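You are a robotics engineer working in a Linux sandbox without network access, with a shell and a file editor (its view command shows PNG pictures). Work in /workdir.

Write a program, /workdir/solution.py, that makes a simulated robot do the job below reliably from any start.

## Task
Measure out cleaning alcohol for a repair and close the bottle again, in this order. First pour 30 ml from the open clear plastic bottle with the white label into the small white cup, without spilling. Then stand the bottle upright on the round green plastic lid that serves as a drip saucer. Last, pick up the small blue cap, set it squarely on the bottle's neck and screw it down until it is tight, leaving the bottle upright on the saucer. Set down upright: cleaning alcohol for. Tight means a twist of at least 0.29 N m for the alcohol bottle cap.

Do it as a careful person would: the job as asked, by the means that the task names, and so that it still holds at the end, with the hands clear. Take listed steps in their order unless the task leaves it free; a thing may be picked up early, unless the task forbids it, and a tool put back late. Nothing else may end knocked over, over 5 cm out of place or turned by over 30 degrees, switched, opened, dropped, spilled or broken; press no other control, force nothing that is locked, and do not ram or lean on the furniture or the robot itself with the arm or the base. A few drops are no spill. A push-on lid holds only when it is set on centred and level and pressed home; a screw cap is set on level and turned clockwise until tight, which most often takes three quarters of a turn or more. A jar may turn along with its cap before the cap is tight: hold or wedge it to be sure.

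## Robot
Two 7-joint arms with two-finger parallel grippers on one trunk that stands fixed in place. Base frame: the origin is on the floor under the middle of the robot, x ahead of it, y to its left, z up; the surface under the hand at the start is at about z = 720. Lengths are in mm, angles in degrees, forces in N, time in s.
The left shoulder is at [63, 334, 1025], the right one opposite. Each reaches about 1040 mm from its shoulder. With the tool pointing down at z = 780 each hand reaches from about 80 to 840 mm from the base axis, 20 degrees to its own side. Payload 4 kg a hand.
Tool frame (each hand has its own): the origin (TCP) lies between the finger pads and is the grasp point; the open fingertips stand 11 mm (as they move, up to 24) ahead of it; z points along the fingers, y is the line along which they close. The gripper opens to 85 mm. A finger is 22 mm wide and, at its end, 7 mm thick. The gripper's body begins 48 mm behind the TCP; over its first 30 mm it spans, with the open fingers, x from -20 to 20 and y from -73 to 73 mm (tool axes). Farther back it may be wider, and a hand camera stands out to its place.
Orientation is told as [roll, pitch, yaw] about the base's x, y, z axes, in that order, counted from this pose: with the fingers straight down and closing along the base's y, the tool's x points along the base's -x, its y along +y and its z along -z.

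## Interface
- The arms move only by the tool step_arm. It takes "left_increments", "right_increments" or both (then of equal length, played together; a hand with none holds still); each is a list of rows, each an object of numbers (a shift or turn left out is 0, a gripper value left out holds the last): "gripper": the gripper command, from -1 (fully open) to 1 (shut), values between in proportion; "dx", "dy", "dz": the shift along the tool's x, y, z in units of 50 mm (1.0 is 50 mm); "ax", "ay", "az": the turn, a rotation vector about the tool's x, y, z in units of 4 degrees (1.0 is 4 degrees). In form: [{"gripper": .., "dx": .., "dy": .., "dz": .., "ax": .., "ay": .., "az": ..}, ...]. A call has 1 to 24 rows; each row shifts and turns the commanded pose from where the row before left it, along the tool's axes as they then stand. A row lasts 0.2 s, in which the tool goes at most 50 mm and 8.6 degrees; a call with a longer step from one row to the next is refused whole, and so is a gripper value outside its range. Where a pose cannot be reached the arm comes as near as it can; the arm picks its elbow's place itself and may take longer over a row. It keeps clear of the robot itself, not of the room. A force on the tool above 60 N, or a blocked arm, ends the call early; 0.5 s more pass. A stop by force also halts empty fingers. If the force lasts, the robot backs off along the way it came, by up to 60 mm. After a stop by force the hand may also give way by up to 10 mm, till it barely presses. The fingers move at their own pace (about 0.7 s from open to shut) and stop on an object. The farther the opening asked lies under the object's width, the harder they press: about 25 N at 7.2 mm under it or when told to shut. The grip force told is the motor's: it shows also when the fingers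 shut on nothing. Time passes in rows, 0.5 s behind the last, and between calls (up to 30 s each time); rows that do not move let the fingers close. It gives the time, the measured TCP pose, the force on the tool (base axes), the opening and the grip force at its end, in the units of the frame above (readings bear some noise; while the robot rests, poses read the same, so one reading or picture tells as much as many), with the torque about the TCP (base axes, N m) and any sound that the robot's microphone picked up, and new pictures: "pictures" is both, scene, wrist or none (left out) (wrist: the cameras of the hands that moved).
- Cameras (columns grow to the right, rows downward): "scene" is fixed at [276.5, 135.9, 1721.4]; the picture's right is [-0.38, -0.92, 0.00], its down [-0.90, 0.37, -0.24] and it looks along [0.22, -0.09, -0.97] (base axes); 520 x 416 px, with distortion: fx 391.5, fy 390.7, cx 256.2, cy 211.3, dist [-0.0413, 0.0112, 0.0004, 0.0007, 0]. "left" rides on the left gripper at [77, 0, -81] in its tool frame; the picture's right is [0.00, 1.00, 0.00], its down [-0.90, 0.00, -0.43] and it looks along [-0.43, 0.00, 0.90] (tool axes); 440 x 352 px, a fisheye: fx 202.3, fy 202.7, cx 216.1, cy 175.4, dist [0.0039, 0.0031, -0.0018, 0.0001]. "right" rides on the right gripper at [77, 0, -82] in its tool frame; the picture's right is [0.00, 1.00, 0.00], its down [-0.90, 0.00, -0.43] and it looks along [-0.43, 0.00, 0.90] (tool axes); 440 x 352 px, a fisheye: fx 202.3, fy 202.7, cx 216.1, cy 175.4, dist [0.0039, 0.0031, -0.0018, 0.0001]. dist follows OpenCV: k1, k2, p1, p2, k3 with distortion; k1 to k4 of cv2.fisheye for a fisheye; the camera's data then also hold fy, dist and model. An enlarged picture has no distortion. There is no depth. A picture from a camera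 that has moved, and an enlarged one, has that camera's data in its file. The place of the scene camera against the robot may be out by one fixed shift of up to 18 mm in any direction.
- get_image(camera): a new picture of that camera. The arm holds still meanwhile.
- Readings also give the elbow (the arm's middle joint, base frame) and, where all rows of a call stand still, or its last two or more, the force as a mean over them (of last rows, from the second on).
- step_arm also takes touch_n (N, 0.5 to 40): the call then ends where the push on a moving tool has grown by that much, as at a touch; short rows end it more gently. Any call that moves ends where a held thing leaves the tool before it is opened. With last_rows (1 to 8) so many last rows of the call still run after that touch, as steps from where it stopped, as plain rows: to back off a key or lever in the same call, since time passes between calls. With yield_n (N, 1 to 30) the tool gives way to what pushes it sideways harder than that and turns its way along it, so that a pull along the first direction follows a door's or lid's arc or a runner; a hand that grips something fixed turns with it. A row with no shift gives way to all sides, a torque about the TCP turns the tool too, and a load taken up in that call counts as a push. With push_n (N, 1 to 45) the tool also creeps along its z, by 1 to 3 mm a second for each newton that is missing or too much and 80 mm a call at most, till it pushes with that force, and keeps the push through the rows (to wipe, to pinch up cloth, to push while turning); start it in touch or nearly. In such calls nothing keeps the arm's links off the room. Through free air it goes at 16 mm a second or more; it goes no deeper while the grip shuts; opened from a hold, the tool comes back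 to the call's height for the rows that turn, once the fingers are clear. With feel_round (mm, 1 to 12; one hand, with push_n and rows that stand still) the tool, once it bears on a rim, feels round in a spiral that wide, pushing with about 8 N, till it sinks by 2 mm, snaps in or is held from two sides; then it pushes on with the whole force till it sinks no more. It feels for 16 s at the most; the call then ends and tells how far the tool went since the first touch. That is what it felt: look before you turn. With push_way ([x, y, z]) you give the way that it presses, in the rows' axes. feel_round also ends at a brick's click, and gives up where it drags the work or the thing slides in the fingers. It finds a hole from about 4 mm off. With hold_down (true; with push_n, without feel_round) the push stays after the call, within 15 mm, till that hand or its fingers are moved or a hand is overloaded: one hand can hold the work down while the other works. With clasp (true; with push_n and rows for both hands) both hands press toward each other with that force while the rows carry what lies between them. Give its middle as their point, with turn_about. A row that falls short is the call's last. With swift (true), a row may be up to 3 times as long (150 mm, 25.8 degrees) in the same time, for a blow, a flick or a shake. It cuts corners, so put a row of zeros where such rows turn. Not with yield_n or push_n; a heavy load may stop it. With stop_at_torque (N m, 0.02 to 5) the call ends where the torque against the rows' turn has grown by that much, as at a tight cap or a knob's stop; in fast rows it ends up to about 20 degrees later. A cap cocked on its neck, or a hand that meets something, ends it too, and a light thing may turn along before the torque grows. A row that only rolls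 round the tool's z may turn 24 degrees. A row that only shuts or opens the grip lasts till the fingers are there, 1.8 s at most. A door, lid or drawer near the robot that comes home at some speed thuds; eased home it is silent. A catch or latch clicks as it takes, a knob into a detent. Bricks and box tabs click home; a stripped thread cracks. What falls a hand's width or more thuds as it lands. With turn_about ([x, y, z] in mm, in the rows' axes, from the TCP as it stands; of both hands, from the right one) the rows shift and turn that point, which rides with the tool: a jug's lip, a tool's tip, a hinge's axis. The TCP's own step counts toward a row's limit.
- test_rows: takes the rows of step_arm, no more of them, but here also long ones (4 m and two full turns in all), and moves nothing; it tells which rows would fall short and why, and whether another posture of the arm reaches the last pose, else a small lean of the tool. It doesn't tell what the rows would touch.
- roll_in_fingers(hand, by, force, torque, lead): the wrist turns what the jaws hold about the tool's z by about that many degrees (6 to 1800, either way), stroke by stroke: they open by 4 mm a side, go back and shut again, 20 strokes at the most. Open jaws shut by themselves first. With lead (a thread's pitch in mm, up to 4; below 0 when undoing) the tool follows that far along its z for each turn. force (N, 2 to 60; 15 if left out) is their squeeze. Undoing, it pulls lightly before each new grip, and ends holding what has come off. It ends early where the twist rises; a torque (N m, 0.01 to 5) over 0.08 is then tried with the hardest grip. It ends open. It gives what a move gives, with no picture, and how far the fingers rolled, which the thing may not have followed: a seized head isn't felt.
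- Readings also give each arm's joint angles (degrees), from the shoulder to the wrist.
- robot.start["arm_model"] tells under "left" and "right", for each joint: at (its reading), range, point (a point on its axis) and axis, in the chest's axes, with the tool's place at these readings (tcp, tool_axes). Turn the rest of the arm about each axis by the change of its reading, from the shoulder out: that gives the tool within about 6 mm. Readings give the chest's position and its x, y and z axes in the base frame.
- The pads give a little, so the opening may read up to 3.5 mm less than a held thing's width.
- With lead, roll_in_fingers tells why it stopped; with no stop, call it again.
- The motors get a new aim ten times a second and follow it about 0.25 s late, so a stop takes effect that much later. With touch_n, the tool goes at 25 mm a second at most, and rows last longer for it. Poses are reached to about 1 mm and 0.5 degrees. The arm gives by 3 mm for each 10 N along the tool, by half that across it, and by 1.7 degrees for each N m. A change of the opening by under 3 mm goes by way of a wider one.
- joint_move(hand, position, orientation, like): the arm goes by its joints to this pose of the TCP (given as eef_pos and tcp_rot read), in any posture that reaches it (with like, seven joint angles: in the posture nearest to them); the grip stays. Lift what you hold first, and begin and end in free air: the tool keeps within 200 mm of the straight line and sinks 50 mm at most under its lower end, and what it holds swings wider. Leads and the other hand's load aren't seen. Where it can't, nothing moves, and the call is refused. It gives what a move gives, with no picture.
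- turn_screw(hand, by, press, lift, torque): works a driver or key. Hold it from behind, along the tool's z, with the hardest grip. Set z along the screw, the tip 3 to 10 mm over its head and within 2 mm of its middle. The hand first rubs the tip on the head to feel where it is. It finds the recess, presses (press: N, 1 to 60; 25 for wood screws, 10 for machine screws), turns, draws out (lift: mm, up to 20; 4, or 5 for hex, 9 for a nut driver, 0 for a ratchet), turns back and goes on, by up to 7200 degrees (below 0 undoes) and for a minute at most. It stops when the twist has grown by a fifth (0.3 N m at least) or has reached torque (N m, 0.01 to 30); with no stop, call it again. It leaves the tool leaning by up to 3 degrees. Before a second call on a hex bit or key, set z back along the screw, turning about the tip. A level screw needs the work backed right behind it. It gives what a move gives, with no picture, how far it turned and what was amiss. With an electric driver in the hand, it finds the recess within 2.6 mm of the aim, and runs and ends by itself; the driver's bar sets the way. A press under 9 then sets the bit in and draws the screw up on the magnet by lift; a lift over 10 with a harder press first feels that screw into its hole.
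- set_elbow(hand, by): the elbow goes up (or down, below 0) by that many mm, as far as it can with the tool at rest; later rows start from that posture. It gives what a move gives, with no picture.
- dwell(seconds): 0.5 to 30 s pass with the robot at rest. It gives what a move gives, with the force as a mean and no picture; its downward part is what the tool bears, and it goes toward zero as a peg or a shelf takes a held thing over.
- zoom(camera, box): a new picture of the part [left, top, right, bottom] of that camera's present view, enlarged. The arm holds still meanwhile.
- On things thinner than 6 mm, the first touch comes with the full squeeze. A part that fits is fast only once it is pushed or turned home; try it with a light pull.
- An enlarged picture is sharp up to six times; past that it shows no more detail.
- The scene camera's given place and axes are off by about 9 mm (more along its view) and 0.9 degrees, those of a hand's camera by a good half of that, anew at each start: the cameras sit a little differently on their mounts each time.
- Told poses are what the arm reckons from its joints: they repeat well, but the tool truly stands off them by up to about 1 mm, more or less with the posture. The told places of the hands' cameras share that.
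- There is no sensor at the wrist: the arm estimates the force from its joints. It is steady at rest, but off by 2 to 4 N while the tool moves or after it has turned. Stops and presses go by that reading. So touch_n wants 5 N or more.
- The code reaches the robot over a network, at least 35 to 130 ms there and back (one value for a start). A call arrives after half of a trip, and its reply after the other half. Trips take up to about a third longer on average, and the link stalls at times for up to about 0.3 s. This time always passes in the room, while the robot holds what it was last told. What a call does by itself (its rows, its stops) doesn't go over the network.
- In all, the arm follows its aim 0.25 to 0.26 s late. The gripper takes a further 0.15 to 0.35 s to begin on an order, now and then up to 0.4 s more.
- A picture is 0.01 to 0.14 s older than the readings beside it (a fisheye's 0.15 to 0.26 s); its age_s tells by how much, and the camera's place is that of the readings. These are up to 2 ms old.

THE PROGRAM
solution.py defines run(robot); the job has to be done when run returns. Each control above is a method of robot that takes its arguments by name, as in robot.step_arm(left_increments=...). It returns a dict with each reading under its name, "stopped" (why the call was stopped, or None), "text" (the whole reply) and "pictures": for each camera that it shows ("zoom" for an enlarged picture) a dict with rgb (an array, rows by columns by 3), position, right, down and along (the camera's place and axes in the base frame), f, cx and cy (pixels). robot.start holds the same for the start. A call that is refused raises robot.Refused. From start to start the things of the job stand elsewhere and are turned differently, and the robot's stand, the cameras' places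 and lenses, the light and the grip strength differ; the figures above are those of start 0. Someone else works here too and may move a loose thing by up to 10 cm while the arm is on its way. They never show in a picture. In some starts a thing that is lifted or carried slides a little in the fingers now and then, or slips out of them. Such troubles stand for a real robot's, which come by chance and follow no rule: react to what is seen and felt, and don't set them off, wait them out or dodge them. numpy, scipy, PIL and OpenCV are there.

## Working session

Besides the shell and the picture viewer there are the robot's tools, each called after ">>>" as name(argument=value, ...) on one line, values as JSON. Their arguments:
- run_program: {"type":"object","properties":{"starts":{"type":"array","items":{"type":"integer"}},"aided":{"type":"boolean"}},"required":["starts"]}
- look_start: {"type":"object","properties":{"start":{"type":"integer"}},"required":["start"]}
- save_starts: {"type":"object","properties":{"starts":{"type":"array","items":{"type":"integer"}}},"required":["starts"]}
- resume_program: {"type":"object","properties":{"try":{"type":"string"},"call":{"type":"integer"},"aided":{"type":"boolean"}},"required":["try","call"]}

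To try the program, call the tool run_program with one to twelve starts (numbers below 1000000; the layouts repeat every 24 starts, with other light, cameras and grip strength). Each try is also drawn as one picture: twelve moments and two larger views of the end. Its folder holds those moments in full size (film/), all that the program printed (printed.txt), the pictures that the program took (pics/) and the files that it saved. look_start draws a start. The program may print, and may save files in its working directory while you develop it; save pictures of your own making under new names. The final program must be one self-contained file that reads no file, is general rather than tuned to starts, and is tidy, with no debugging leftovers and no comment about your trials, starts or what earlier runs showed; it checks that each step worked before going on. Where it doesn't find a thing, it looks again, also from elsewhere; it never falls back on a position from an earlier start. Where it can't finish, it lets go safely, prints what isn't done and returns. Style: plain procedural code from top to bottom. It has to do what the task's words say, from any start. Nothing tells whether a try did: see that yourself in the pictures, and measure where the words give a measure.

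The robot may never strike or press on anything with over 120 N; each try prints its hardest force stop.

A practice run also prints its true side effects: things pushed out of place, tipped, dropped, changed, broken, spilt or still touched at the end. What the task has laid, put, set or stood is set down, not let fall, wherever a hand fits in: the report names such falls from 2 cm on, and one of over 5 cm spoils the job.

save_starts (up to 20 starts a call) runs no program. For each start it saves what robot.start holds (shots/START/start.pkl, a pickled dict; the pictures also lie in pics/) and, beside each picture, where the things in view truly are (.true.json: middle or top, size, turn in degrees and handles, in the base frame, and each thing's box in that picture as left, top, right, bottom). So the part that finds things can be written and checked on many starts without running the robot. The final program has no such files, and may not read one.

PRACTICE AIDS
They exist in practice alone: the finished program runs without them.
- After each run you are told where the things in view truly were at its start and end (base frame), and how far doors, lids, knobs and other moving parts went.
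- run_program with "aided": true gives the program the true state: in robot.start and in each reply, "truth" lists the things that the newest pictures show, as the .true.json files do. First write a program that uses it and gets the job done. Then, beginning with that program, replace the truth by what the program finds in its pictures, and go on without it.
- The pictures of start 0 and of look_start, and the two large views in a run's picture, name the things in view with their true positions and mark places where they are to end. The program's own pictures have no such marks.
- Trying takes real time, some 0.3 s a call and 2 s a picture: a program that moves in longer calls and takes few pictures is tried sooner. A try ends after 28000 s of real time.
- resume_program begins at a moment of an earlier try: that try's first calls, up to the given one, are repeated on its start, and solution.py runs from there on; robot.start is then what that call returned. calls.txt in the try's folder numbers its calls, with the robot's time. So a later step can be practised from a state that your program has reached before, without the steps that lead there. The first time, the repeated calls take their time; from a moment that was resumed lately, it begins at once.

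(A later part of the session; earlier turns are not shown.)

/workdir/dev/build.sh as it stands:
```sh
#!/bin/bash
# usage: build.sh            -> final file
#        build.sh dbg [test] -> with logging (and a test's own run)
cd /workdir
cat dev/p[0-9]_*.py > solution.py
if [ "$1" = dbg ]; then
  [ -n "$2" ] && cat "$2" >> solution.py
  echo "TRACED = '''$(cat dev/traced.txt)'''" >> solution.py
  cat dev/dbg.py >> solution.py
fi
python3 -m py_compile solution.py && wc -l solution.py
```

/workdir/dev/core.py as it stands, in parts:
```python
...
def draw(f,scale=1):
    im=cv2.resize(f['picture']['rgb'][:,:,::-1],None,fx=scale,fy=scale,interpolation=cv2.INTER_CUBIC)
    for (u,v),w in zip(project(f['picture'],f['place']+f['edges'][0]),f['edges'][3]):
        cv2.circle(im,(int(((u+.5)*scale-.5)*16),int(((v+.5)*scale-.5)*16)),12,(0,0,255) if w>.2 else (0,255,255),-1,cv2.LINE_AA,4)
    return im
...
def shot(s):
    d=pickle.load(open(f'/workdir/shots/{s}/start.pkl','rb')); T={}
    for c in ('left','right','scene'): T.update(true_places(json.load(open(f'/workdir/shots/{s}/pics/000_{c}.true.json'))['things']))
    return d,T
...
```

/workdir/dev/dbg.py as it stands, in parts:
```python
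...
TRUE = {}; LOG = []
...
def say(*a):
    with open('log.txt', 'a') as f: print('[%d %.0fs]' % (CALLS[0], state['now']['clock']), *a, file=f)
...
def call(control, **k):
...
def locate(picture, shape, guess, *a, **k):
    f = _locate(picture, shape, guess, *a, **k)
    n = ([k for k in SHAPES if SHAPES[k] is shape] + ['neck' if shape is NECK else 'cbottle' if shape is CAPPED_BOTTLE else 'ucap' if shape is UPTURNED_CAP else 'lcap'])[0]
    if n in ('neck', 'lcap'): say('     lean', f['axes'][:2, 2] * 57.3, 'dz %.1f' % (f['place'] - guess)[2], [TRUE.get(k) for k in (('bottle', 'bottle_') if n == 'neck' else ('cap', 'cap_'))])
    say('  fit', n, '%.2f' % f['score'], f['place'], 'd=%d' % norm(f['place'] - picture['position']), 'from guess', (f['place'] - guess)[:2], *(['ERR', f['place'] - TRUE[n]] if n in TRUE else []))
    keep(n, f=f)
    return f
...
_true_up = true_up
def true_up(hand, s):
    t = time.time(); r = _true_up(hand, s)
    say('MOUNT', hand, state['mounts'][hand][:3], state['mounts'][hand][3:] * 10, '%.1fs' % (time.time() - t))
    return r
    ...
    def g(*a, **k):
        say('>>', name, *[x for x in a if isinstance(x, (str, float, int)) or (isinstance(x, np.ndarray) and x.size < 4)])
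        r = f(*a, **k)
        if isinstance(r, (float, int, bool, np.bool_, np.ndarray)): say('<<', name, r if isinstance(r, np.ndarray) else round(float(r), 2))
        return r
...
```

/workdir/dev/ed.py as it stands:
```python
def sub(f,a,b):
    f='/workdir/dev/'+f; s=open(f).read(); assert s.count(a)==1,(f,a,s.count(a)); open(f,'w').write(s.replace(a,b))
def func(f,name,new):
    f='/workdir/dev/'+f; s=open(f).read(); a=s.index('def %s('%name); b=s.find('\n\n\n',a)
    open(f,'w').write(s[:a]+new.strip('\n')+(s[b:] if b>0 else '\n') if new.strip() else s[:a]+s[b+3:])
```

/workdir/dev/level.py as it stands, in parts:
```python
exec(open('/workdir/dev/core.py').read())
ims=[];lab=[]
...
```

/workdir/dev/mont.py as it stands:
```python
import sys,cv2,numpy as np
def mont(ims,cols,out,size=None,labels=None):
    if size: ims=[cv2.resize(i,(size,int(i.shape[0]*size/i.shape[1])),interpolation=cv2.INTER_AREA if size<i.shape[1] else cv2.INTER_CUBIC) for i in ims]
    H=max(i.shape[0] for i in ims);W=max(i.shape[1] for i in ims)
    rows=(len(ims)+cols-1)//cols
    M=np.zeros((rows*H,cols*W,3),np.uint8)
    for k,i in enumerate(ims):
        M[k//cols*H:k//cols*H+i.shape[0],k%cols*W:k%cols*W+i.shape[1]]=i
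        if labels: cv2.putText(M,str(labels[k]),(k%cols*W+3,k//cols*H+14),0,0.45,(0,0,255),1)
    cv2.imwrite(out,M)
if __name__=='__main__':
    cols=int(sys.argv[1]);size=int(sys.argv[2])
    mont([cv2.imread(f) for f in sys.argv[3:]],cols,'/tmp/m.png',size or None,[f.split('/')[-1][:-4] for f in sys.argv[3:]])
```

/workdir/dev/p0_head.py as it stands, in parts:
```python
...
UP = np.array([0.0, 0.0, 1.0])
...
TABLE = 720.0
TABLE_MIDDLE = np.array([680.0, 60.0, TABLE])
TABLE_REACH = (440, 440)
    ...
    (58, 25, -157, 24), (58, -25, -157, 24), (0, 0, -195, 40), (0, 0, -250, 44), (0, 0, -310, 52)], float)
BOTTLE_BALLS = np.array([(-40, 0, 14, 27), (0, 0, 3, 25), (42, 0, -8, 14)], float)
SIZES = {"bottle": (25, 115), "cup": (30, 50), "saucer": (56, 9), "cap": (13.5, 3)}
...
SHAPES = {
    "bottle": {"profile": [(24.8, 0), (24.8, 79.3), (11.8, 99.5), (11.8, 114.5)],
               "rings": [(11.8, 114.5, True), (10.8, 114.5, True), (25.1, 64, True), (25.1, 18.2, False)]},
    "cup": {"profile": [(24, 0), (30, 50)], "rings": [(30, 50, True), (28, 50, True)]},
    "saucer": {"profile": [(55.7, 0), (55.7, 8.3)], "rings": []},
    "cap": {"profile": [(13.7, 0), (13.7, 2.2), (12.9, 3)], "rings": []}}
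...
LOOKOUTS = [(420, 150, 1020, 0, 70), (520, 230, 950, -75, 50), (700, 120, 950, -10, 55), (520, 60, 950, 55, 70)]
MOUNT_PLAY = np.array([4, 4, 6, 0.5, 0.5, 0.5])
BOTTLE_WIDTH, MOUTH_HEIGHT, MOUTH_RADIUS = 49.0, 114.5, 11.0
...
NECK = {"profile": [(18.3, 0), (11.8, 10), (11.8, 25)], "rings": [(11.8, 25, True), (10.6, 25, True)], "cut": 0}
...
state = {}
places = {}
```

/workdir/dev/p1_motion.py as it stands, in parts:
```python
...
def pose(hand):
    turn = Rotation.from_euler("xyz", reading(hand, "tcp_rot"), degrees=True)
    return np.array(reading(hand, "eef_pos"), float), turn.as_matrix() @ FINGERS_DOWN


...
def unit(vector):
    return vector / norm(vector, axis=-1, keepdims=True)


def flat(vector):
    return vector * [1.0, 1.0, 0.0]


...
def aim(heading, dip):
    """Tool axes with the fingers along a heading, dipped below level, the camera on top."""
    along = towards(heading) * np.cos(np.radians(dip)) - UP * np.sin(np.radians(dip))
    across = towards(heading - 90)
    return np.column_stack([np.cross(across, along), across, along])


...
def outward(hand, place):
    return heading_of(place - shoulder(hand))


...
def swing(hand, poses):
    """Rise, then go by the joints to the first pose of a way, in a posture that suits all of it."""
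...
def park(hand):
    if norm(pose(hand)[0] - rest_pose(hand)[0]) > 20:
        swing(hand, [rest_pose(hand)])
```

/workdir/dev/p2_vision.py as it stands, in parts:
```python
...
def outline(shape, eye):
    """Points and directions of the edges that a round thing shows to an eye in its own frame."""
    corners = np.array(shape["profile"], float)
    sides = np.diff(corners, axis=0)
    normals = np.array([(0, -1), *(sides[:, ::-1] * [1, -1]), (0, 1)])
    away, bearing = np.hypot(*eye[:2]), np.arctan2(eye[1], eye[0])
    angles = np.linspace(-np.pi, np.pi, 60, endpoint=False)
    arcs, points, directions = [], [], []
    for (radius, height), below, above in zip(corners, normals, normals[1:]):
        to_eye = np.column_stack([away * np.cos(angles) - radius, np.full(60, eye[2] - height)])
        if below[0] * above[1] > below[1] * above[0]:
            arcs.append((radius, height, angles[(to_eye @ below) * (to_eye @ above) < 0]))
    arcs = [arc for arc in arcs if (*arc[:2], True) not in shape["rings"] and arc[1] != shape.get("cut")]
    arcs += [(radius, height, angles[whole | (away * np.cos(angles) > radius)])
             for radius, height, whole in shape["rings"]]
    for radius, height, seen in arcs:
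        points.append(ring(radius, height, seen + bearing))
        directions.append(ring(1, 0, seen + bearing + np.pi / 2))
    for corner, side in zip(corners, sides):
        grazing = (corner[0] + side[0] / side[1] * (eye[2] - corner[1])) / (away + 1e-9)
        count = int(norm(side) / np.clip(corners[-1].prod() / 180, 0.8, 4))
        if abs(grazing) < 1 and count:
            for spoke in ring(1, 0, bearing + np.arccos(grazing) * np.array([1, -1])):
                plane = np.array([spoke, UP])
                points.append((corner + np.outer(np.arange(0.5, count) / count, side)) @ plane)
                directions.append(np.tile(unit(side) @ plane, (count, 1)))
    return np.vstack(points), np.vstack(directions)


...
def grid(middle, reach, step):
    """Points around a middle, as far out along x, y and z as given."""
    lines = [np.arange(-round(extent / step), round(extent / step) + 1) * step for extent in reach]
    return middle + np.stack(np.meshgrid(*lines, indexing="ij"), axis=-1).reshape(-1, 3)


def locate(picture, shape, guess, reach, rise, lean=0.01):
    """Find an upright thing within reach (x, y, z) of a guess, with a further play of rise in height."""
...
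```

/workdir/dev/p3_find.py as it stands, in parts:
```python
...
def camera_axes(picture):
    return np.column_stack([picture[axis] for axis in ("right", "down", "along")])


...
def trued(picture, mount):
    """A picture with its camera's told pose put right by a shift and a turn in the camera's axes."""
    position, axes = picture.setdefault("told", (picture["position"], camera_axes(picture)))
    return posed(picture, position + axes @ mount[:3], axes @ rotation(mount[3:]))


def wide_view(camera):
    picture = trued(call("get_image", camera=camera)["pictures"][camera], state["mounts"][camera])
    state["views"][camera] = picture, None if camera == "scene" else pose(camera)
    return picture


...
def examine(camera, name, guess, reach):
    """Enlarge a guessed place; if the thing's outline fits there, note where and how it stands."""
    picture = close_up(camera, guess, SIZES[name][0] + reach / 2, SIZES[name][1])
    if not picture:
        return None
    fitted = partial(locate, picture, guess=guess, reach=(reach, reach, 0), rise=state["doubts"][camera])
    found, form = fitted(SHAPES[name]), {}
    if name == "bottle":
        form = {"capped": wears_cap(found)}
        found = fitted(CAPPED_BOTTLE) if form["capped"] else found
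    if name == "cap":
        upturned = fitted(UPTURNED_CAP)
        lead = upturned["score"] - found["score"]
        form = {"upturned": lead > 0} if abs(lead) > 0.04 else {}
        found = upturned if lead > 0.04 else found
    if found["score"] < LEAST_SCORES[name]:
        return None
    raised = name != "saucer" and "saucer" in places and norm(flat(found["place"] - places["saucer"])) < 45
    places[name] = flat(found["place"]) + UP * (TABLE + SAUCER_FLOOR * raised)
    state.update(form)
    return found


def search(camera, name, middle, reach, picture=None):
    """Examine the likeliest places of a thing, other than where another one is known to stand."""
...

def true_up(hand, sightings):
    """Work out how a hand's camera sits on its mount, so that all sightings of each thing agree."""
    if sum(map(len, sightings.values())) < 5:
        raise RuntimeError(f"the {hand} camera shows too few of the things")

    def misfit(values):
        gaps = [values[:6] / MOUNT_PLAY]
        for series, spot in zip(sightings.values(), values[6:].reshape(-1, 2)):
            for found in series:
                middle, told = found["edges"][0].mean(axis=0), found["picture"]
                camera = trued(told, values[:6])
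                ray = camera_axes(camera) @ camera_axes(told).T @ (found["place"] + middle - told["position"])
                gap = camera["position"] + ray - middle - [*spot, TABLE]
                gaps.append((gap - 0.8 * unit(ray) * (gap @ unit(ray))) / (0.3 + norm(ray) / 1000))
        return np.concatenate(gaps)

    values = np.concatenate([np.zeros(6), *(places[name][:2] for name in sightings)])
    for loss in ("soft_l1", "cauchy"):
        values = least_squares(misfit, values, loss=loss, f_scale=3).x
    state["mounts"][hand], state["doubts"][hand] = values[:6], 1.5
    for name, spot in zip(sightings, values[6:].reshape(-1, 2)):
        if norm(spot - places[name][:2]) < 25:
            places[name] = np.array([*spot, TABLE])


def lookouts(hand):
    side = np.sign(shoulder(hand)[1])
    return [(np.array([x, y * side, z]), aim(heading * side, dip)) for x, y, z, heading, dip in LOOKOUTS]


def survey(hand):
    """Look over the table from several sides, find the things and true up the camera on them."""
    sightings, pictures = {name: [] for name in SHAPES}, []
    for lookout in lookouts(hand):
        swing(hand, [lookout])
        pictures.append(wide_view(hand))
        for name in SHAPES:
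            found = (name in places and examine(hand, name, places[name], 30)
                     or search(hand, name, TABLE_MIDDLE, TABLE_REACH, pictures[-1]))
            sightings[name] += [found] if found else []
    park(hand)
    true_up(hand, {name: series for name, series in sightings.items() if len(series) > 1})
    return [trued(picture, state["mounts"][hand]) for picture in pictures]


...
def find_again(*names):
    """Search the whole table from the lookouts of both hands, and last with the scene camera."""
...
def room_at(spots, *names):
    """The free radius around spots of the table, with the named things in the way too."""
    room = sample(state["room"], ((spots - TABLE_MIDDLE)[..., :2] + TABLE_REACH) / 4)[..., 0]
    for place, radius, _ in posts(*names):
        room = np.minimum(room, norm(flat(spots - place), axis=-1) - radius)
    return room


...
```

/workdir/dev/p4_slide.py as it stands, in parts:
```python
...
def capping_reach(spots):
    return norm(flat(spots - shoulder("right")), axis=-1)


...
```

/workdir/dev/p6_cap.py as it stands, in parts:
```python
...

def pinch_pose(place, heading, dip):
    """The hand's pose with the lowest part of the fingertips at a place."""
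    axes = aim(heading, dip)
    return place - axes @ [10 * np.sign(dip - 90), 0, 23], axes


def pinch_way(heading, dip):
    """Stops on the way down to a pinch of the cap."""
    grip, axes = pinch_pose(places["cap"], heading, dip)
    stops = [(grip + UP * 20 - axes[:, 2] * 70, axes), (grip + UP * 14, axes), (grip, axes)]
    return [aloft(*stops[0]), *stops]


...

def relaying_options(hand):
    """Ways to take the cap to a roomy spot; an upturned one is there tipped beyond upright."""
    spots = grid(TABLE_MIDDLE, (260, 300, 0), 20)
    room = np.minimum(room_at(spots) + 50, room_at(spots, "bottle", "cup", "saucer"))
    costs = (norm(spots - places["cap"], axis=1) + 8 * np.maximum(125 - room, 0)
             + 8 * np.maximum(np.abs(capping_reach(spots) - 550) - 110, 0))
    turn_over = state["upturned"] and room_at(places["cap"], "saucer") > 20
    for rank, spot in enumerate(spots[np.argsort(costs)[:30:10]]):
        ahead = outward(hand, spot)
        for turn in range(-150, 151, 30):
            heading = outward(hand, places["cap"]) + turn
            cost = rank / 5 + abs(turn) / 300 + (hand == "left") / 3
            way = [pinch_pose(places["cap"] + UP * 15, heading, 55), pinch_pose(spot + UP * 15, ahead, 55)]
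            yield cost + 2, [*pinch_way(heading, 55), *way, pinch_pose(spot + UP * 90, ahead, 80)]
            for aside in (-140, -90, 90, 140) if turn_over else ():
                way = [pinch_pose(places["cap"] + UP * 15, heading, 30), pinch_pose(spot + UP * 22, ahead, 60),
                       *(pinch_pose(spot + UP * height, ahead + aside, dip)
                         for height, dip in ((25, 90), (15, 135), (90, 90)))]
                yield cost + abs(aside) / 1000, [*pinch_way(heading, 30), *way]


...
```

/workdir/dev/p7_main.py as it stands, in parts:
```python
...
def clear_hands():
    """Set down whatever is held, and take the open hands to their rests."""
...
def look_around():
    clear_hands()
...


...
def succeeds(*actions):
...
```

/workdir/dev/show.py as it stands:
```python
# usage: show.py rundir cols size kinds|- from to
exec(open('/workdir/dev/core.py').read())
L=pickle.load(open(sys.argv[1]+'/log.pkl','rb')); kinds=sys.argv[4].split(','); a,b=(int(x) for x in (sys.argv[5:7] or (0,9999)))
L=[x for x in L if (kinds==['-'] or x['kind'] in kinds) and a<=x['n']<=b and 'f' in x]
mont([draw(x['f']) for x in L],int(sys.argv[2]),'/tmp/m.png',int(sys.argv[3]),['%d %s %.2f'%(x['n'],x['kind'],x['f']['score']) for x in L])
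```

View /tmp/m.png

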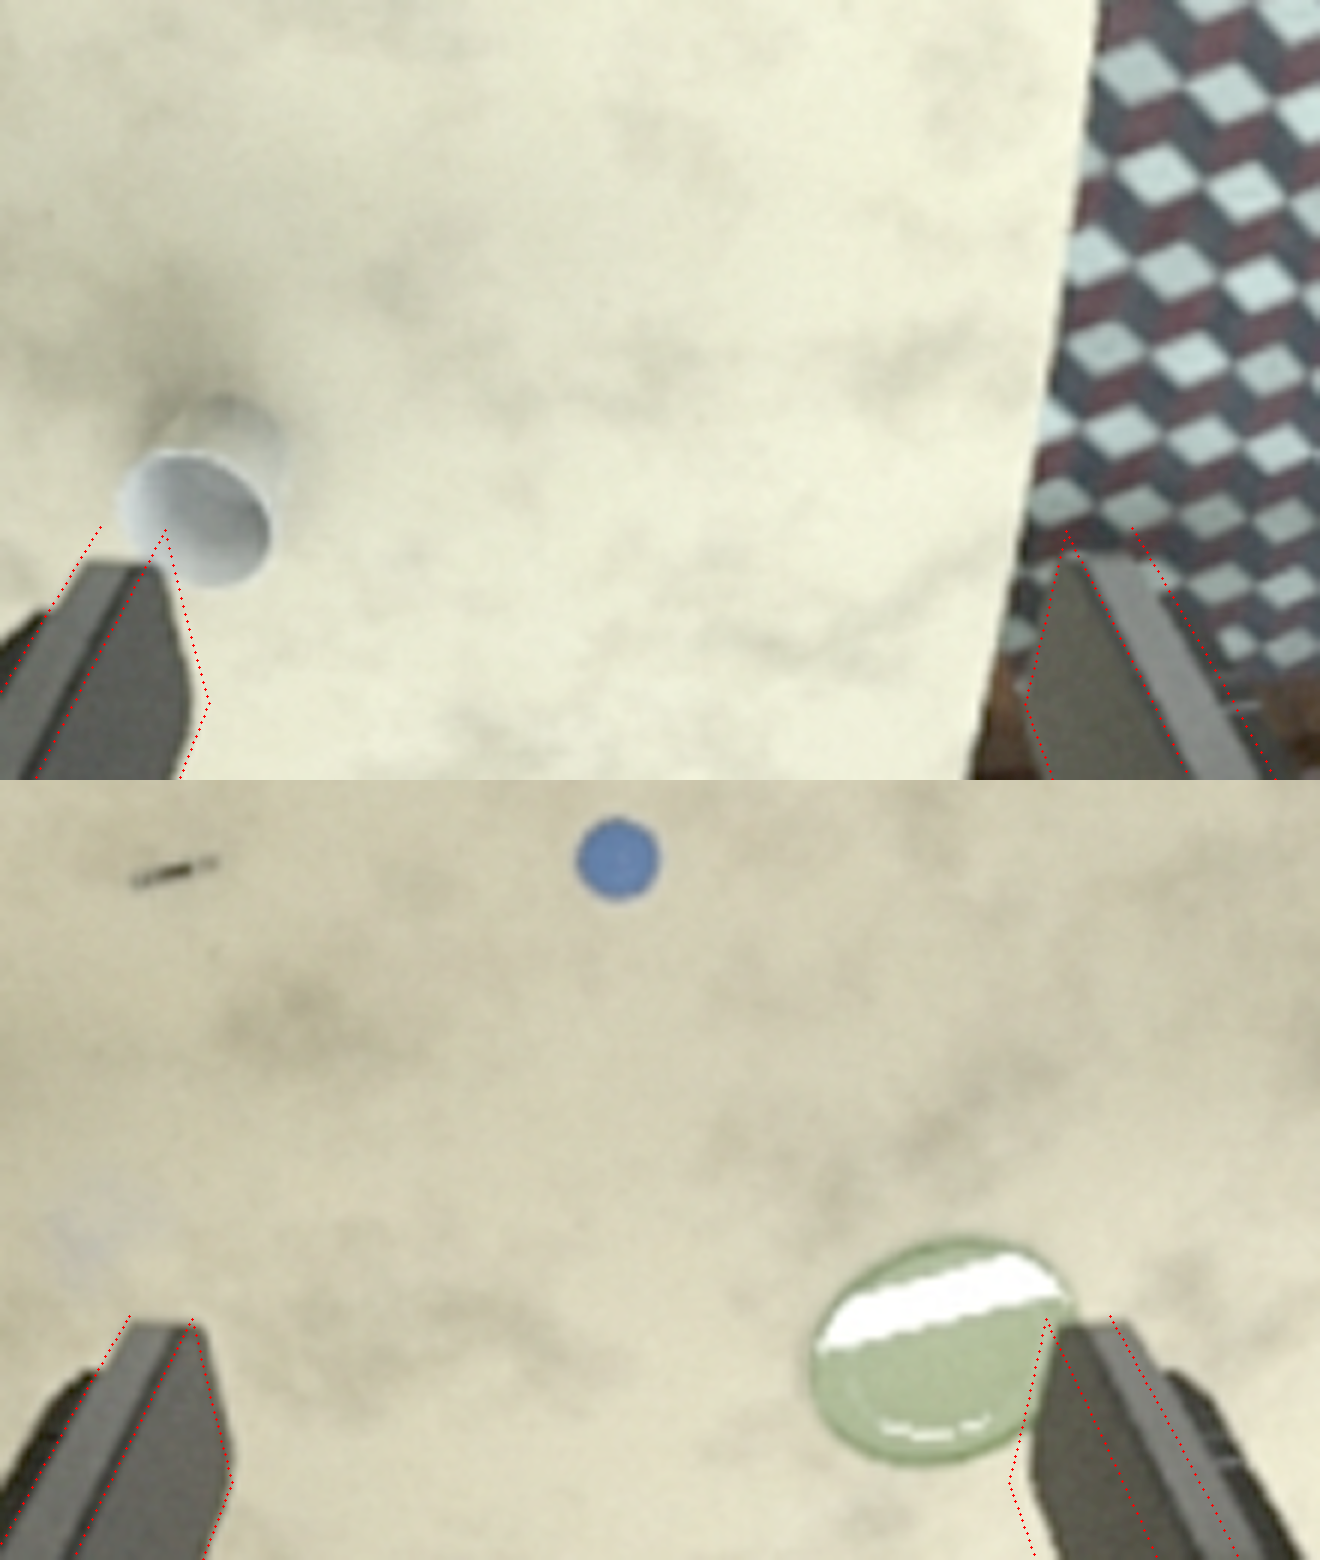

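```bash
cd /workdir; python3 - <<'E'
exec(open('dev/ed.py').read())
sub('p2_vision.py','''    corners = np.array(shape["profile"], float)
''','''    if "edges" in shape:
        return shape["edges"]
    corners = np.array(shape["profile"], float)
''')
sub('p2_vision.py','that a round thing shows','that a thing shows')
sub('p0_head.py','BOTTLE_BALLS =','''# The outline of an open fingertip as its camera sees it, in the tool frame.
FINGERTIP = np.array([(10.2, 49, 9.1), (10.2, 42.6, 9.1), (6.5, 42.6, 11), (-6.5, 42.6, 11),
                      (-9.7, 42.6, 9.7), (-11, 42.6, 6.5), (-11, 42.6, -22)])
BOTTLE_BALLS =''')
sub('p3_find.py','def true_up(','''def see_fingertips(hand, picture):
    position, axes = pose(hand)
    corners = np.array([FINGERTIP, FINGERTIP * [1, -1, 1]]) @ axes.T
    points = np.linspace(corners[:, :-1], corners[:, 1:], 7)
    edges = points[1:-1].reshape(-1, 3), unit(points[2:] - points[:-2]).reshape(-1, 3)
    return dict(locate(picture, {"edges": edges}, position, (18, 18, 21), 2), known=position)


def true_up(''')
exec(open('/workdir/dev/core.py').read())
R=[];ims=[]
for s in range(40):
    d,T=shot(s); state['now']=d
    for hand in('left','right'):
        p=trued(d['pictures'][hand],np.zeros(6)); t=time.time(); f=see_fingertips(hand,p)
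        R.append(np.r_[(f['place']-f['known'])@camera_axes(p),f['score']]); ims.append(draw(f,2)[330:630,200:680])
R=np.array(R); print(R.round(1).tolist(),time.time()-t); g=R[:,3]>.5; print(R[g].mean(0),R[g].std(0),g.sum())
o=np.argsort(R[:,3]); cv2.imwrite('/tmp/m.png',np.vstack([np.hstack([ims[i] for i in r]) for r in (o[:3],o[3:6],o[40:43],o[-3:])]))
E
```

```text
[[-4.7, 0.8, -3.2, 0.7], [-0.1, -2.4, 1.8, 0.9], [3.5, -1.7, -14.3, 0.9], [2.2, -0.4, -3.8, 0.9], [1.1, 9.1, 19.2, 0.9], [2.3, -3.1, -1.3, 0.9], [0.6, -3.2, -9.0, 0.9], [-0.4, -3.2, 15.2, 0.9], [0.2, 1.3, -4.4, 0.9], [7.9, -4.7, 3.1, 0.9], [1.6, 1.5, 7.1, 0.8], [-2.2, -2.0, 6.7, 0.9], [3.1, 4.2, 8.5, 0.9], [-1.2, -4.2, 6.1, 0.9], [5.9, -0.5, 2.0, 0.9], [-4.4, -1.1, 3.5, 0.9], [3.5, -1.3, 4.5, 0.9], [-4.3, -1.2, 12.1, 0.9], [-1.3, -4.4, -7.5, 0.9], [-1.3, 0.8, -3.1, 0.9], [3.5, 1.8, -10.2, 0.9], [-0.4, -1.3, 2.2, 0.9], [-9.1, 1.8, 1.9, 0.9], [-0.9, -2.7, -13.7, 0.9], [6.4, 2.3, -6.1, 0.9], [2.5, -0.0, 7.8, 0.9], [5.3, -4.2, -1.7, 0.9], [-2.4, -4.0, -5.2, 0.9], [-1.8, 1.2, 2.7, 0.9], [-2.2, 2.1, -7.9, 0.9], [-3.8, 3.2, 2.1, 0.9], [-0.8, 1.6, -0.6, 0.9], [-2.4, -2.9, -1.7, 0.9], [-2.6, -1.9, -8.7, 0.9], [-2.7, -3.8, -0.4, 0.9], [7.3, -4.1, -18.4, 0.9], [1.5, 2.0, 0.2, 0.9], [-3.9, -4.7, 8.2, 0.9], [2.2, 0.4, -3.7, 0.9], [-6.0, -2.0, -9.3, 0.9], [3.6, -4.9, -4.0, 0.6], [6.6, 4.8, 5.7, 0.9], [4.1, 2.4, 0.1, 0.9], [2.0, -5.3, -6.4, 0.9], [0.7, 3.1, 2.2, 0.9], [1.4, -2.3, 19.0, 0.9], [1.4, 2.8, -0.3, 0.8], [-1.0, 2.6, -9.9, 0.9], [-4.5, -1.6, 5.4, 1.0], [3.0, 1.9, -2.6, 0.9], [-2.5, 2.8, -0.3, 0.9], [3.4, 1.3, -1.2, 0.9], [3.7, 8.1, -3.5, 0.9], [5.1, 3.4, -8.0, 0.9], [-6.4, -2.8, 7.1, 0.9], [1.5, 0.2, -1.4, 0.9], [4.1, 2.6, 2.8, 0.9], [-5.3, 1.8, 3.6, 0.9], [-3.4, -4.9, 0.2, 0.6], [-3.0, -3.5, 4.7, 0.9], [-9.0, -1.7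, -1.1, 0.9], [-2.1, -3.3, 6.9, 0.9], [-1.7, 0.3, -2.5, 0.9], [2.2, -6.3, 5.1, 0.9], [-1.7, 5.1, -21.1, 0.9], [-5.7, -5.8, 7.8, 0.9], [3.7, -1.4, -2.7, 0.9], [-10.2, -3.5, -3.0, 0.9], [2.6, -4.3, -4.2, 0.9], [3.3, 0.6, -1.7, 0.9], [7.3, 4.0, 1.7, 0.8], [0.0, -5.7, 3.8, 0.9], [-1.7, -7.3, -7.9, 0.9], [-0.4, 1.3, -3.6, 0.9], [-1.9, -3.7, -0.1, 0.9], [3.8, -2.6, 3.5, 0.9], [-1.9, -1.7, 3.3, 0.9], [-5.4, 0.4, 12.9, 0.9], [0.6, -2.9, -7.2, 0.9], [1.7, 13.1, -11.0, 0.9]] 0.2863452434539795
[-0.01 -0.55 -0.34  0.9 ] [3.87 3.62 7.35 0.06] 80
```

View /tmp/m.png

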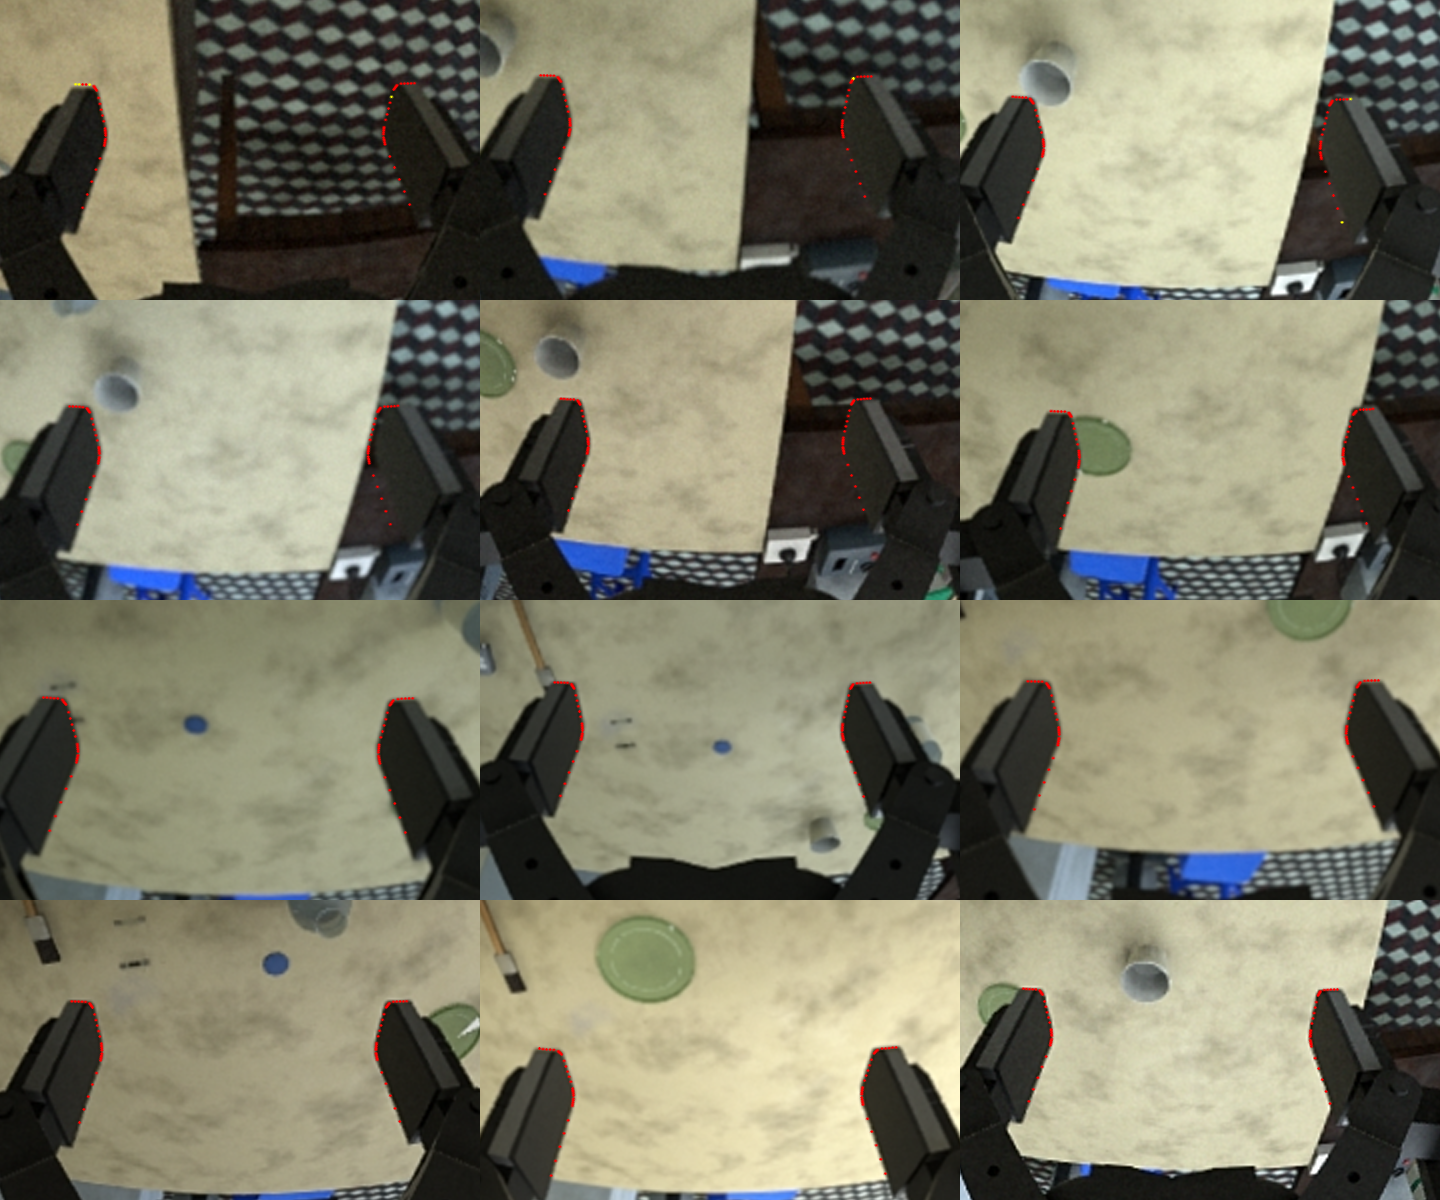

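```bash
cd /workdir; python3 - <<'E'
exec(open('dev/ed.py').read())
sub('p3_find.py','(18, 18, 21), 2)','(24, 24, 24), 2)')
func('p3_find.py','true_up','''
def sighting_error(found, place, mount):
    """How far a sighting misses a place with the camera so mounted, in units of its uncertainty."""
    points, told = found["edges"][0], found["picture"]
    camera, middle = trued(told, mount), points.mean(axis=0)
    ray = camera_axes(camera) @ camera_axes(told).T @ (found["place"] + middle - told["position"])
    gap = camera["position"] + ray - middle - place
    depth_weight = 0.7 * np.ptp(points, axis=0).max() / norm(ray)
    return (gap - (1 - depth_weight) * unit(ray) * (gap @ unit(ray))) * 500 / norm(ray)


def true_up(hand, tips, sightings):
    """Work out how a hand's camera sits on its mount, from the fingertips and the things' sightings."""
    if sum(map(len, sightings.values())) < 5 or tips["score"] < 0.6:
        raise RuntimeError(f"the {hand} camera shows too little")

    def misfit(values):
        errors = [sighting_error(found, [*spot, TABLE], values[:6])
                  for series, spot in zip(sightings.values(), values[6:].reshape(-1, 2)) for found in series]
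        return np.concatenate([values[:6] / MOUNT_PLAY, sighting_error(tips, tips["known"], values[:6]), *errors])

    offset = (tips["known"] - tips["place"]) @ camera_axes(tips["picture"])
    values = np.concatenate([state["mounts"][hand] + [*offset, 0, 0, 0], *(places[name][:2] for name in sightings)])
    for loss in ("soft_l1", "cauchy"):
        values = least_squares(misfit, values, loss=loss, f_scale=3).x
    state["mounts"][hand], state["doubts"][hand] = values[:6], 1.5
    for name, spot in zip(sightings, values[6:].reshape(-1, 2)):
        if norm(spot - places[name][:2]) < 25:
            places[name] = np.array([*spot, TABLE])
''')
func('p3_find.py','survey','''
def look_out(hand, lookout):
    swing(hand, [lookout])
    call("dwell", seconds=0.5)


def survey(hand):
    """Look over the table from several sides, find the things and true up the camera on them."""
    sightings, pictures, tips = {name: [] for name in SHAPES}, [], []
    for lookout in lookouts(hand):
        look_out(hand, lookout)
        pictures.append(wide_view(hand))
        tips.append(see_fingertips(hand, pictures[-1]))
        for name in SHAPES:
            found = (name in places and examine(hand, name, places[name], 30)
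                     or search(hand, name, TABLE_MIDDLE, TABLE_REACH, pictures[-1]))
            sightings[name] += [found] if found else []
    park(hand)
    true_up(hand, max(tips, key=lambda found: found["score"]),
            {name: series for name, series in sightings.items() if len(series) > 1})
    return [trued(picture, state["mounts"][hand]) for picture in pictures]
''')
sub('p3_find.py','''                swing(hand, [lookout])
                call("dwell", seconds=0.5)
                names''','''                look_out(hand, lookout)
                names''')
sub('p0_head.py','MOUNT_PLAY = np.array([4, 4, 6, 0.5, 0.5, 0.5])','MOUNT_PLAY = np.array([4, 4, 8, 0.5, 0.5, 0.5])')
sub('dbg.py','''def true_up(hand, s):
    t = time.time(); r = _true_up(hand, s)''','''def true_up(hand, *s):
    t = time.time(); r = _true_up(hand, *s)''')
sub('dbg.py',"['neck' if shape is NECK else","['tips' if 'edges' in shape else 'neck' if shape is NECK else")
sub('p3_find.py','''        lead = upturned["score"] - found["score"]
''','''        lead = np.subtract(*(one["score"] - abs(one["place"][2] - guess[2]) / 70 for one in (upturned, found)))
''')

func('p6_cap.py','pinch_pose','''
def pinch_pose(place, heading, dip):
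    """The hand's pose with the lowest part of the fingertips at a place."""
    axes = aim(heading, dip)
    return place - axes @ [np.clip((dip - 90) / 3.3, -11, 11), 0, 23], axes
''')
func('p6_cap.py','relaying_options','''
def rim_gap(heading):
    """How far the fingertips stay from the saucer's rim when they come down beside the cap."""
    tips = places["cap"] + grid(np.zeros(3), (8, 24, 0), 8) @ aim(heading, 90).T
    return np.abs(norm(flat(tips - places["saucer"]), axis=1) - 55).min()


def relaying_options(hand):
    """Ways to take the cap to a roomy spot; an upturned one is there tipped beyond upright."""
    spots = grid(TABLE_MIDDLE, (260, 300, 0), 20)
    room = np.minimum(room_at(spots) + 50, room_at(spots, "bottle", "cup", "saucer"))
    costs = (norm(spots - places["cap"], axis=1) + 8 * np.maximum(125 - room, 0)
             + 8 * np.maximum(np.abs(capping_reach(spots) - 550) - 110, 0))
    turn_over = state["upturned"] and room_at(places["cap"], "saucer") > 30
    for rank, spot in enumerate(spots[np.argsort(costs)[:30:10]]):
        ahead = outward(hand, spot)
        for turn in range(-150, 151, 15):
            heading = outward(hand, places["cap"]) + turn
            cost = rank / 5 + abs(turn) / 400 + (hand == "left") / 5 + max(7 - rim_gap(heading), 0) / 4
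            for dip in (85, 70, 55):
                way = [pinch_pose(places["cap"] + UP * 15, heading, dip), pinch_pose(spot + UP * 15, ahead, dip)]
                yield cost + 4 - dip / 50, [*pinch_way(heading, dip), *way, pinch_pose(spot + UP * 90, ahead, 90)]
            for aside in (-140, -90, 90, 140) if turn_over else ():
                way = [pinch_pose(places["cap"] + UP * 15, heading, 30), pinch_pose(spot + UP * 22, ahead, 60),
                       *(pinch_pose(spot + UP * height, ahead + aside, dip)
                         for height, dip in ((25, 90), (18, 135), (90, 90)))]
                yield cost + abs(aside) / 1000, [*pinch_way(heading, 30), *way]
''')
E
cat > dev/t6.py <<'E'

def run(robot):
    cameras = ("scene", "left", "right")
    state.update(robot=robot, now=robot.start, views={}, grip=None, home=None, trail=[], upturned=False, capped=False, tight=False,
                 mounts=dict.fromkeys(cameras, np.zeros(6)), doubts=dict.fromkeys(cameras, 8.0))
    look_around()
    for i in range(4):
        state['upturned'] = True
        if not succeeds(relay_cap): clear_hands(); find_again('cap')
        say('RESULT', state['upturned'], TRUE['cap'], TRUE['cap_'])
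E
dev/build.sh dbg dev/t6.py
```

```text
1507 solution.py
```

>>> run_program(starts=[0], aided=true)

```text
start 0: the program ran to its end; ended at 339 s after 234 calls; force stops 0; side effects: none; picture: runs/027_start0/film.png
truly, at the start (base frame, mm): cleaning alcohol bottle middle [400.0, 193.0, 777.0], turned 6.0 degrees; parts washing cup middle [651.0, 241.0, 745.0], turned -153.0 degrees; green plastic lid middle [748.0, 26.0, 724.0], turned 176.0 degrees; alcohol bottle cap middle [550.0, -105.0, 721.0], turned 90.0 degrees; blackened fuse middle [550.0, -255.0, 723.0], turned 100.0 degrees; glass fuse middle [500.0, -255.0, 723.0], turned 100.0 degrees; dusting brush middle [548.0, -415.0, 724.0], turned 10.0 degrees
truly, at the end (base frame, mm): cleaning alcohol bottle middle [400.0, 193.0, 777.0], turned 6.0 degrees; parts washing cup middle [651.0, 241.0, 745.0], turned -153.0 degrees; green plastic lid middle [748.0, 26.0, 724.0], turned 176.0 degrees; dusting brush middle [548.0, -415.0, 724.0], turned 10.0 degrees; sorting tray middle [430.0, -540.0, 731.0], turned 90.0 degrees; grey 9 V battery middle [578.0, -500.0, 728.0], turned -180.0 degrees; blue 9 V battery middle [578.0, -540.0, 728.0], turned -180.0 degrees; glass fuse middle [500.0, -255.0, 723.0], turned 100.0 degrees; blackened fuse middle [550.0, -255.0, 723.0], turned 100.0 degrees
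truly, parts that move: spares drawer slides from 0 (shut) to 280 (open) mm: 0 at the start, 0 to 0 on the way, 0 at the end; tool drawer slides from 0 (shut) to 280 (open) mm: 0 at the start, 0 to 0 on the way, 0 at the end
```

```bash
cd /workdir; grep "tips\|MOUNT" runs/027_start0/log.txt; cut -c1-170 runs/027_start0/log.txt | sed -n '/>> relay_cap/,$p'; python3 dev/show.py runs/027_start0 6 280 ucap 95 145
```

```text
[5 21s]   fit tips 0.69 [ 420.8  152.4 1024.1] d=108 from guess [0.9 2.4]
[12 33s]   fit tips 0.86 [523.4 230.2 954.7] d=107 from guess [3.4 0.6]
[19 44s]   fit tips 0.90 [700.4 122.1 954.6] d=107 from guess [0.4 2.3]
[28 53s]   fit tips 0.80 [518.1  61.8 954.3] d=107 from guess [-1.8  1.7]
[34 62s] MOUNT left [0.9 1.1 3.5] [2.9 8.3 2.5] 0.2s
[37 68s]   fit tips 0.61 [ 419.5 -148.7 1016.9] d=113 from guess [-0.5  1.8]
[44 80s]   fit tips 0.89 [ 518.  -228.1  947.9] d=112 from guess [-1.5  1.8]
[51 90s]   fit tips 0.89 [ 700.7 -118.8  948.1] d=112 from guess [0.4 1.9]
[60 98s]   fit tips 0.89 [520.8 -59.7 947.6] d=112 from guess [0.5 0.6]
[70 109s] MOUNT right [ 0.  -0.3 -2.6] [-2.3  4.2  0.1] 0.1s
[70 109s] >> relay_cap
[70 109s] >> come_near left cap 2
[74 119s]   fit cap 0.99 [ 552.5 -105.3  720.7] d=207 from guess [3.3 0.1] ERR [ 2.5 -0.3  0.7]
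[74 119s]   fit ucap 0.50 [ 552.8 -101.8  714.3] d=211 from guess [3.7 3.6]
[76 120s]   fit cap 0.99 [ 551.5 -105.2  720.5] d=207 from guess [-1.   0.2] ERR [ 1.5 -0.2  0.5]
[76 120s]   fit ucap 0.48 [ 552.  -100.8  715.4] d=209 from guess [-0.5  4.6]
[79 122s]   fit cap 0.98 [ 551.7 -105.3  720.9] d=144 from guess [ 0.3 -0.1] ERR [ 1.7 -0.3  0.9]
[79 122s]   fit ucap 0.57 [ 551.8 -105.7  718.9] d=146 from guess [ 0.3 -0.5]
[81 124s]   fit cap 0.98 [ 551.2 -105.4  720.4] d=145 from guess [-0.5 -0.2] ERR [ 1.2 -0.4  0.4]
[81 124s]   fit ucap 0.58 [ 551.2 -105.7  719.1] d=146 from guess [-0.5 -0.4]
[86 130s] stopped: step_arm stopped in row 14 (left hand): the force on the tool changed by as much as was asked; the commanded pose now l
[86 130s] touch [ 0.4  0.5 -0.1]
[87 134s] pinched [0.4 0.3 0.1] 27.6 13.3
[95 152s] stopped: step_arm stopped in row 22 (left hand): the force on the tool changed by as much as was asked; the commanded pose now l
[104 159s]   fit cap 0.81 [550.2 -97.6 722. ] d=206 from guess [8.2 2.4] ERR [5.2 1.4 2. ]
[104 159s]   fit ucap 0.94 [ 546.3 -100.2  721. ] d=205 from guess [ 4.2 -0.3]
[106 160s]   fit cap 0.79 [550.1 -97.6 722.3] d=205 from guess [3.9 2.6] ERR [5.1 1.4 2.3]
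[106 160s]   fit ucap 0.94 [ 546.2 -100.3  721.6] d=204 from guess [-0.1 -0.1]
[110 167s] RESULT True [545. -99. 720.] (-138.0, 180)
[110 167s] >> relay_cap
[110 167s] >> come_near left cap 2
[114 176s]   fit cap 0.76 [ 547.1 -105.8  721.7] d=209 from guess [ 1.  -5.5] ERR [ 2.1 -6.8  1.7]
[114 176s]   fit ucap 0.97 [547.5 -99.4 719.8] d=207 from guess [1.3 0.9]
[116 178s]   fit cap 0.75 [ 544.4 -105.9  721.5] d=209 from guess [-3.1 -6.5] ERR [-0.6 -6.9  1.5]
[116 178s]   fit ucap 0.97 [546.5 -99.7 719.8] d=208 from guess [-1.  -0.3]
[119 180s]   fit cap 0.67 [ 548.1 -102.9  724. ] d=143 from guess [ 1.6 -3.1] ERR [ 3.1 -3.9  4. ]
[119 180s]   fit ucap 0.95 [547.7 -99.6 720.4] d=145 from guess [1.1 0.1]
[121 181s]   fit cap 0.68 [ 547.3 -102.2  725.2] d=142 from guess [-0.3 -2.6] ERR [ 2.3 -3.2  5.2]
[121 181s]   fit ucap 0.95 [547.  -99.4 720.8] d=145 from guess [-0.7  0.2]
[130 189s] stopped: step_arm stopped in row 14 (left hand): the force on the tool changed by as much as was asked; the commanded pose now l
[130 189s] touch [-0.3  0.3 -0.2]
[131 193s] pinched [2.3 0.3 0.1] 27.6 11.8
[139 211s] stopped: step_arm stopped in row 23 (left hand): the force on the tool changed by as much as was asked; the commanded pose now l
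[148 218s]   fit cap 0.98 [ 544.4 -102.1  719.6] d=206 from guess [ 3.6 -3. ] ERR [ 1.4 -1.1 -0.4]
[148 218s]   fit ucap 0.60 [ 542.2 -104.6  715.1] d=209 from guess [ 1.3 -5.5]
[150 220s]   fit cap 0.98 [ 544.  -102.5  721.2] d=204 from guess [-0.5 -0.4] ERR [ 1.  -1.5  1.2]
[150 220s]   fit ucap 0.61 [ 542.3 -103.9  714.1] d=210 from guess [-2.1 -1.8]
[154 226s] RESULT False [ 543. -101.  720.] (92.0, 0)
[154 226s] >> relay_cap
[154 226s] >> come_near left cap 2
[158 235s]   fit cap 0.99 [ 545.6 -101.5  720.1] d=207 from guess [1.7 1. ] ERR [ 2.6 -0.5  0.1]
[158 235s]   fit ucap 0.54 [ 545.4 -102.9  717.4] d=210 from guess [ 1.4 -0.4]
[160 237s]   fit cap 0.99 [ 544.5 -101.6  720.4] d=207 from guess [-1.1 -0.1] ERR [ 1.5 -0.6  0.4]
[160 237s]   fit ucap 0.47 [544.9 -97.8 714.7] d=210 from guess [-0.7  3.8]
[163 239s]   fit cap 0.98 [ 544.7 -100.8  720.3] d=144 from guess [0.2 0.8] ERR [1.7 0.2 0.3]
[163 239s]   fit ucap 0.58 [ 544.7 -101.   719.3] d=145 from guess [0.2 0.6]
[165 240s]   fit cap 0.98 [ 544.7 -101.6  720.6] d=145 from guess [-0.  -0.9] ERR [ 1.7 -0.6  0.6]
[165 240s]   fit ucap 0.58 [ 544.7 -102.   718.8] d=146 from guess [ 0.  -1.3]
[170 247s] stopped: step_arm stopped in row 15 (left hand): the force on the tool changed by as much as was asked; the commanded pose now l
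[170 247s] touch [ 0.4  0.2 -0.2]
[171 250s] pinched [1.9 0.4 0.1] 27.6 11.3
[179 267s] stopped: step_arm stopped in row 21 (left hand): the force on the tool changed by as much as was asked; the commanded pose now l
[188 275s]   fit cap 0.81 [544.6 -94.  722.3] d=205 from guess [3.9 5.1] ERR [4.6 1.  2.3]
[188 275s]   fit ucap 0.94 [540.9 -96.8 721.2] d=204 from guess [0.2 2.3]
[190 276s]   fit cap 0.80 [544.6 -94.  722.1] d=205 from guess [3.8 2.9] ERR [4.6 1.  2.1]
[190 276s]   fit ucap 0.94 [540.8 -96.9 721.4] d=204 from guess [-0. -0.]
[194 282s] RESULT True [540. -95. 720.] (-156.0, 180)
[194 282s] >> relay_cap
[194 282s] >> come_near left cap 2
[198 291s]   fit cap 0.75 [ 539.6 -103.   722.2] d=209 from guess [-1.2 -6.1] ERR [-0.4 -8.   2.2]
[198 291s]   fit ucap 0.97 [541.8 -96.8 720.4] d=207 from guess [0.9 0.1]
[200 293s]   fit cap 0.82 [ 539.  -107.7  715.5] d=218 from guess [ -2.7 -10.9] ERR [ -1.  -12.7  -4.5]
[200 293s]   fit ucap 0.97 [541.4 -96.1 720.3] d=207 from guess [-0.3  0.7]
[203 294s]   fit cap 0.69 [ 541.6 -100.5  722.1] d=144 from guess [ 0.2 -4.3] ERR [ 1.6 -5.5  2.1]
[203 294s]   fit ucap 0.96 [542.3 -95.8 720.8] d=144 from guess [0.9 0.4]
[205 296s]   fit cap 0.69 [541.8 -98.7 724.9] d=142 from guess [-0.5 -3. ] ERR [ 1.8 -3.7  4.9]
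[205 296s]   fit ucap 0.95 [541.4 -95.9 720.7] d=145 from guess [-0.9 -0.2]
[210 303s] stopped: step_arm stopped in row 16 (left hand): the force on the tool changed by as much as was asked; the commanded pose now l
[210 303s] touch [ 0.4 -0.1 -0.2]
[211 306s] pinched [ 0.7 -0.1  0.1] 27.9 14.0
[219 324s] stopped: step_arm stopped in row 23 (left hand): the force on the tool changed by as much as was asked; the commanded pose now l
[228 331s]   fit cap 0.98 [550.8 -90.9 720.9] d=209 from guess [10.3  8.2] ERR [ 0.8 -0.9  0.9]
[228 331s]   fit ucap 0.65 [550.3 -91.4 710.7] d=218 from guess [9.8 7.6]
[230 333s]   fit cap 0.98 [550.9 -91.  720.8] d=209 from guess [ 0.1 -0. ] ERR [ 0.9 -1.   0.8]
[230 333s]   fit ucap 0.61 [549.4 -92.4 713. ] d=215 from guess [-1.5 -1.5]
[234 339s] RESULT False [550. -90. 720.] (101.0, 0)
[234 339s] END {'bottle': array([400., 193., 720.]), 'bottle_': (6.0, 0), 'cup': array([651., 241., 720.]), 'cup_': (-153.0, 0), 'saucer': array([748.,  26., 720.]), 'sau
```

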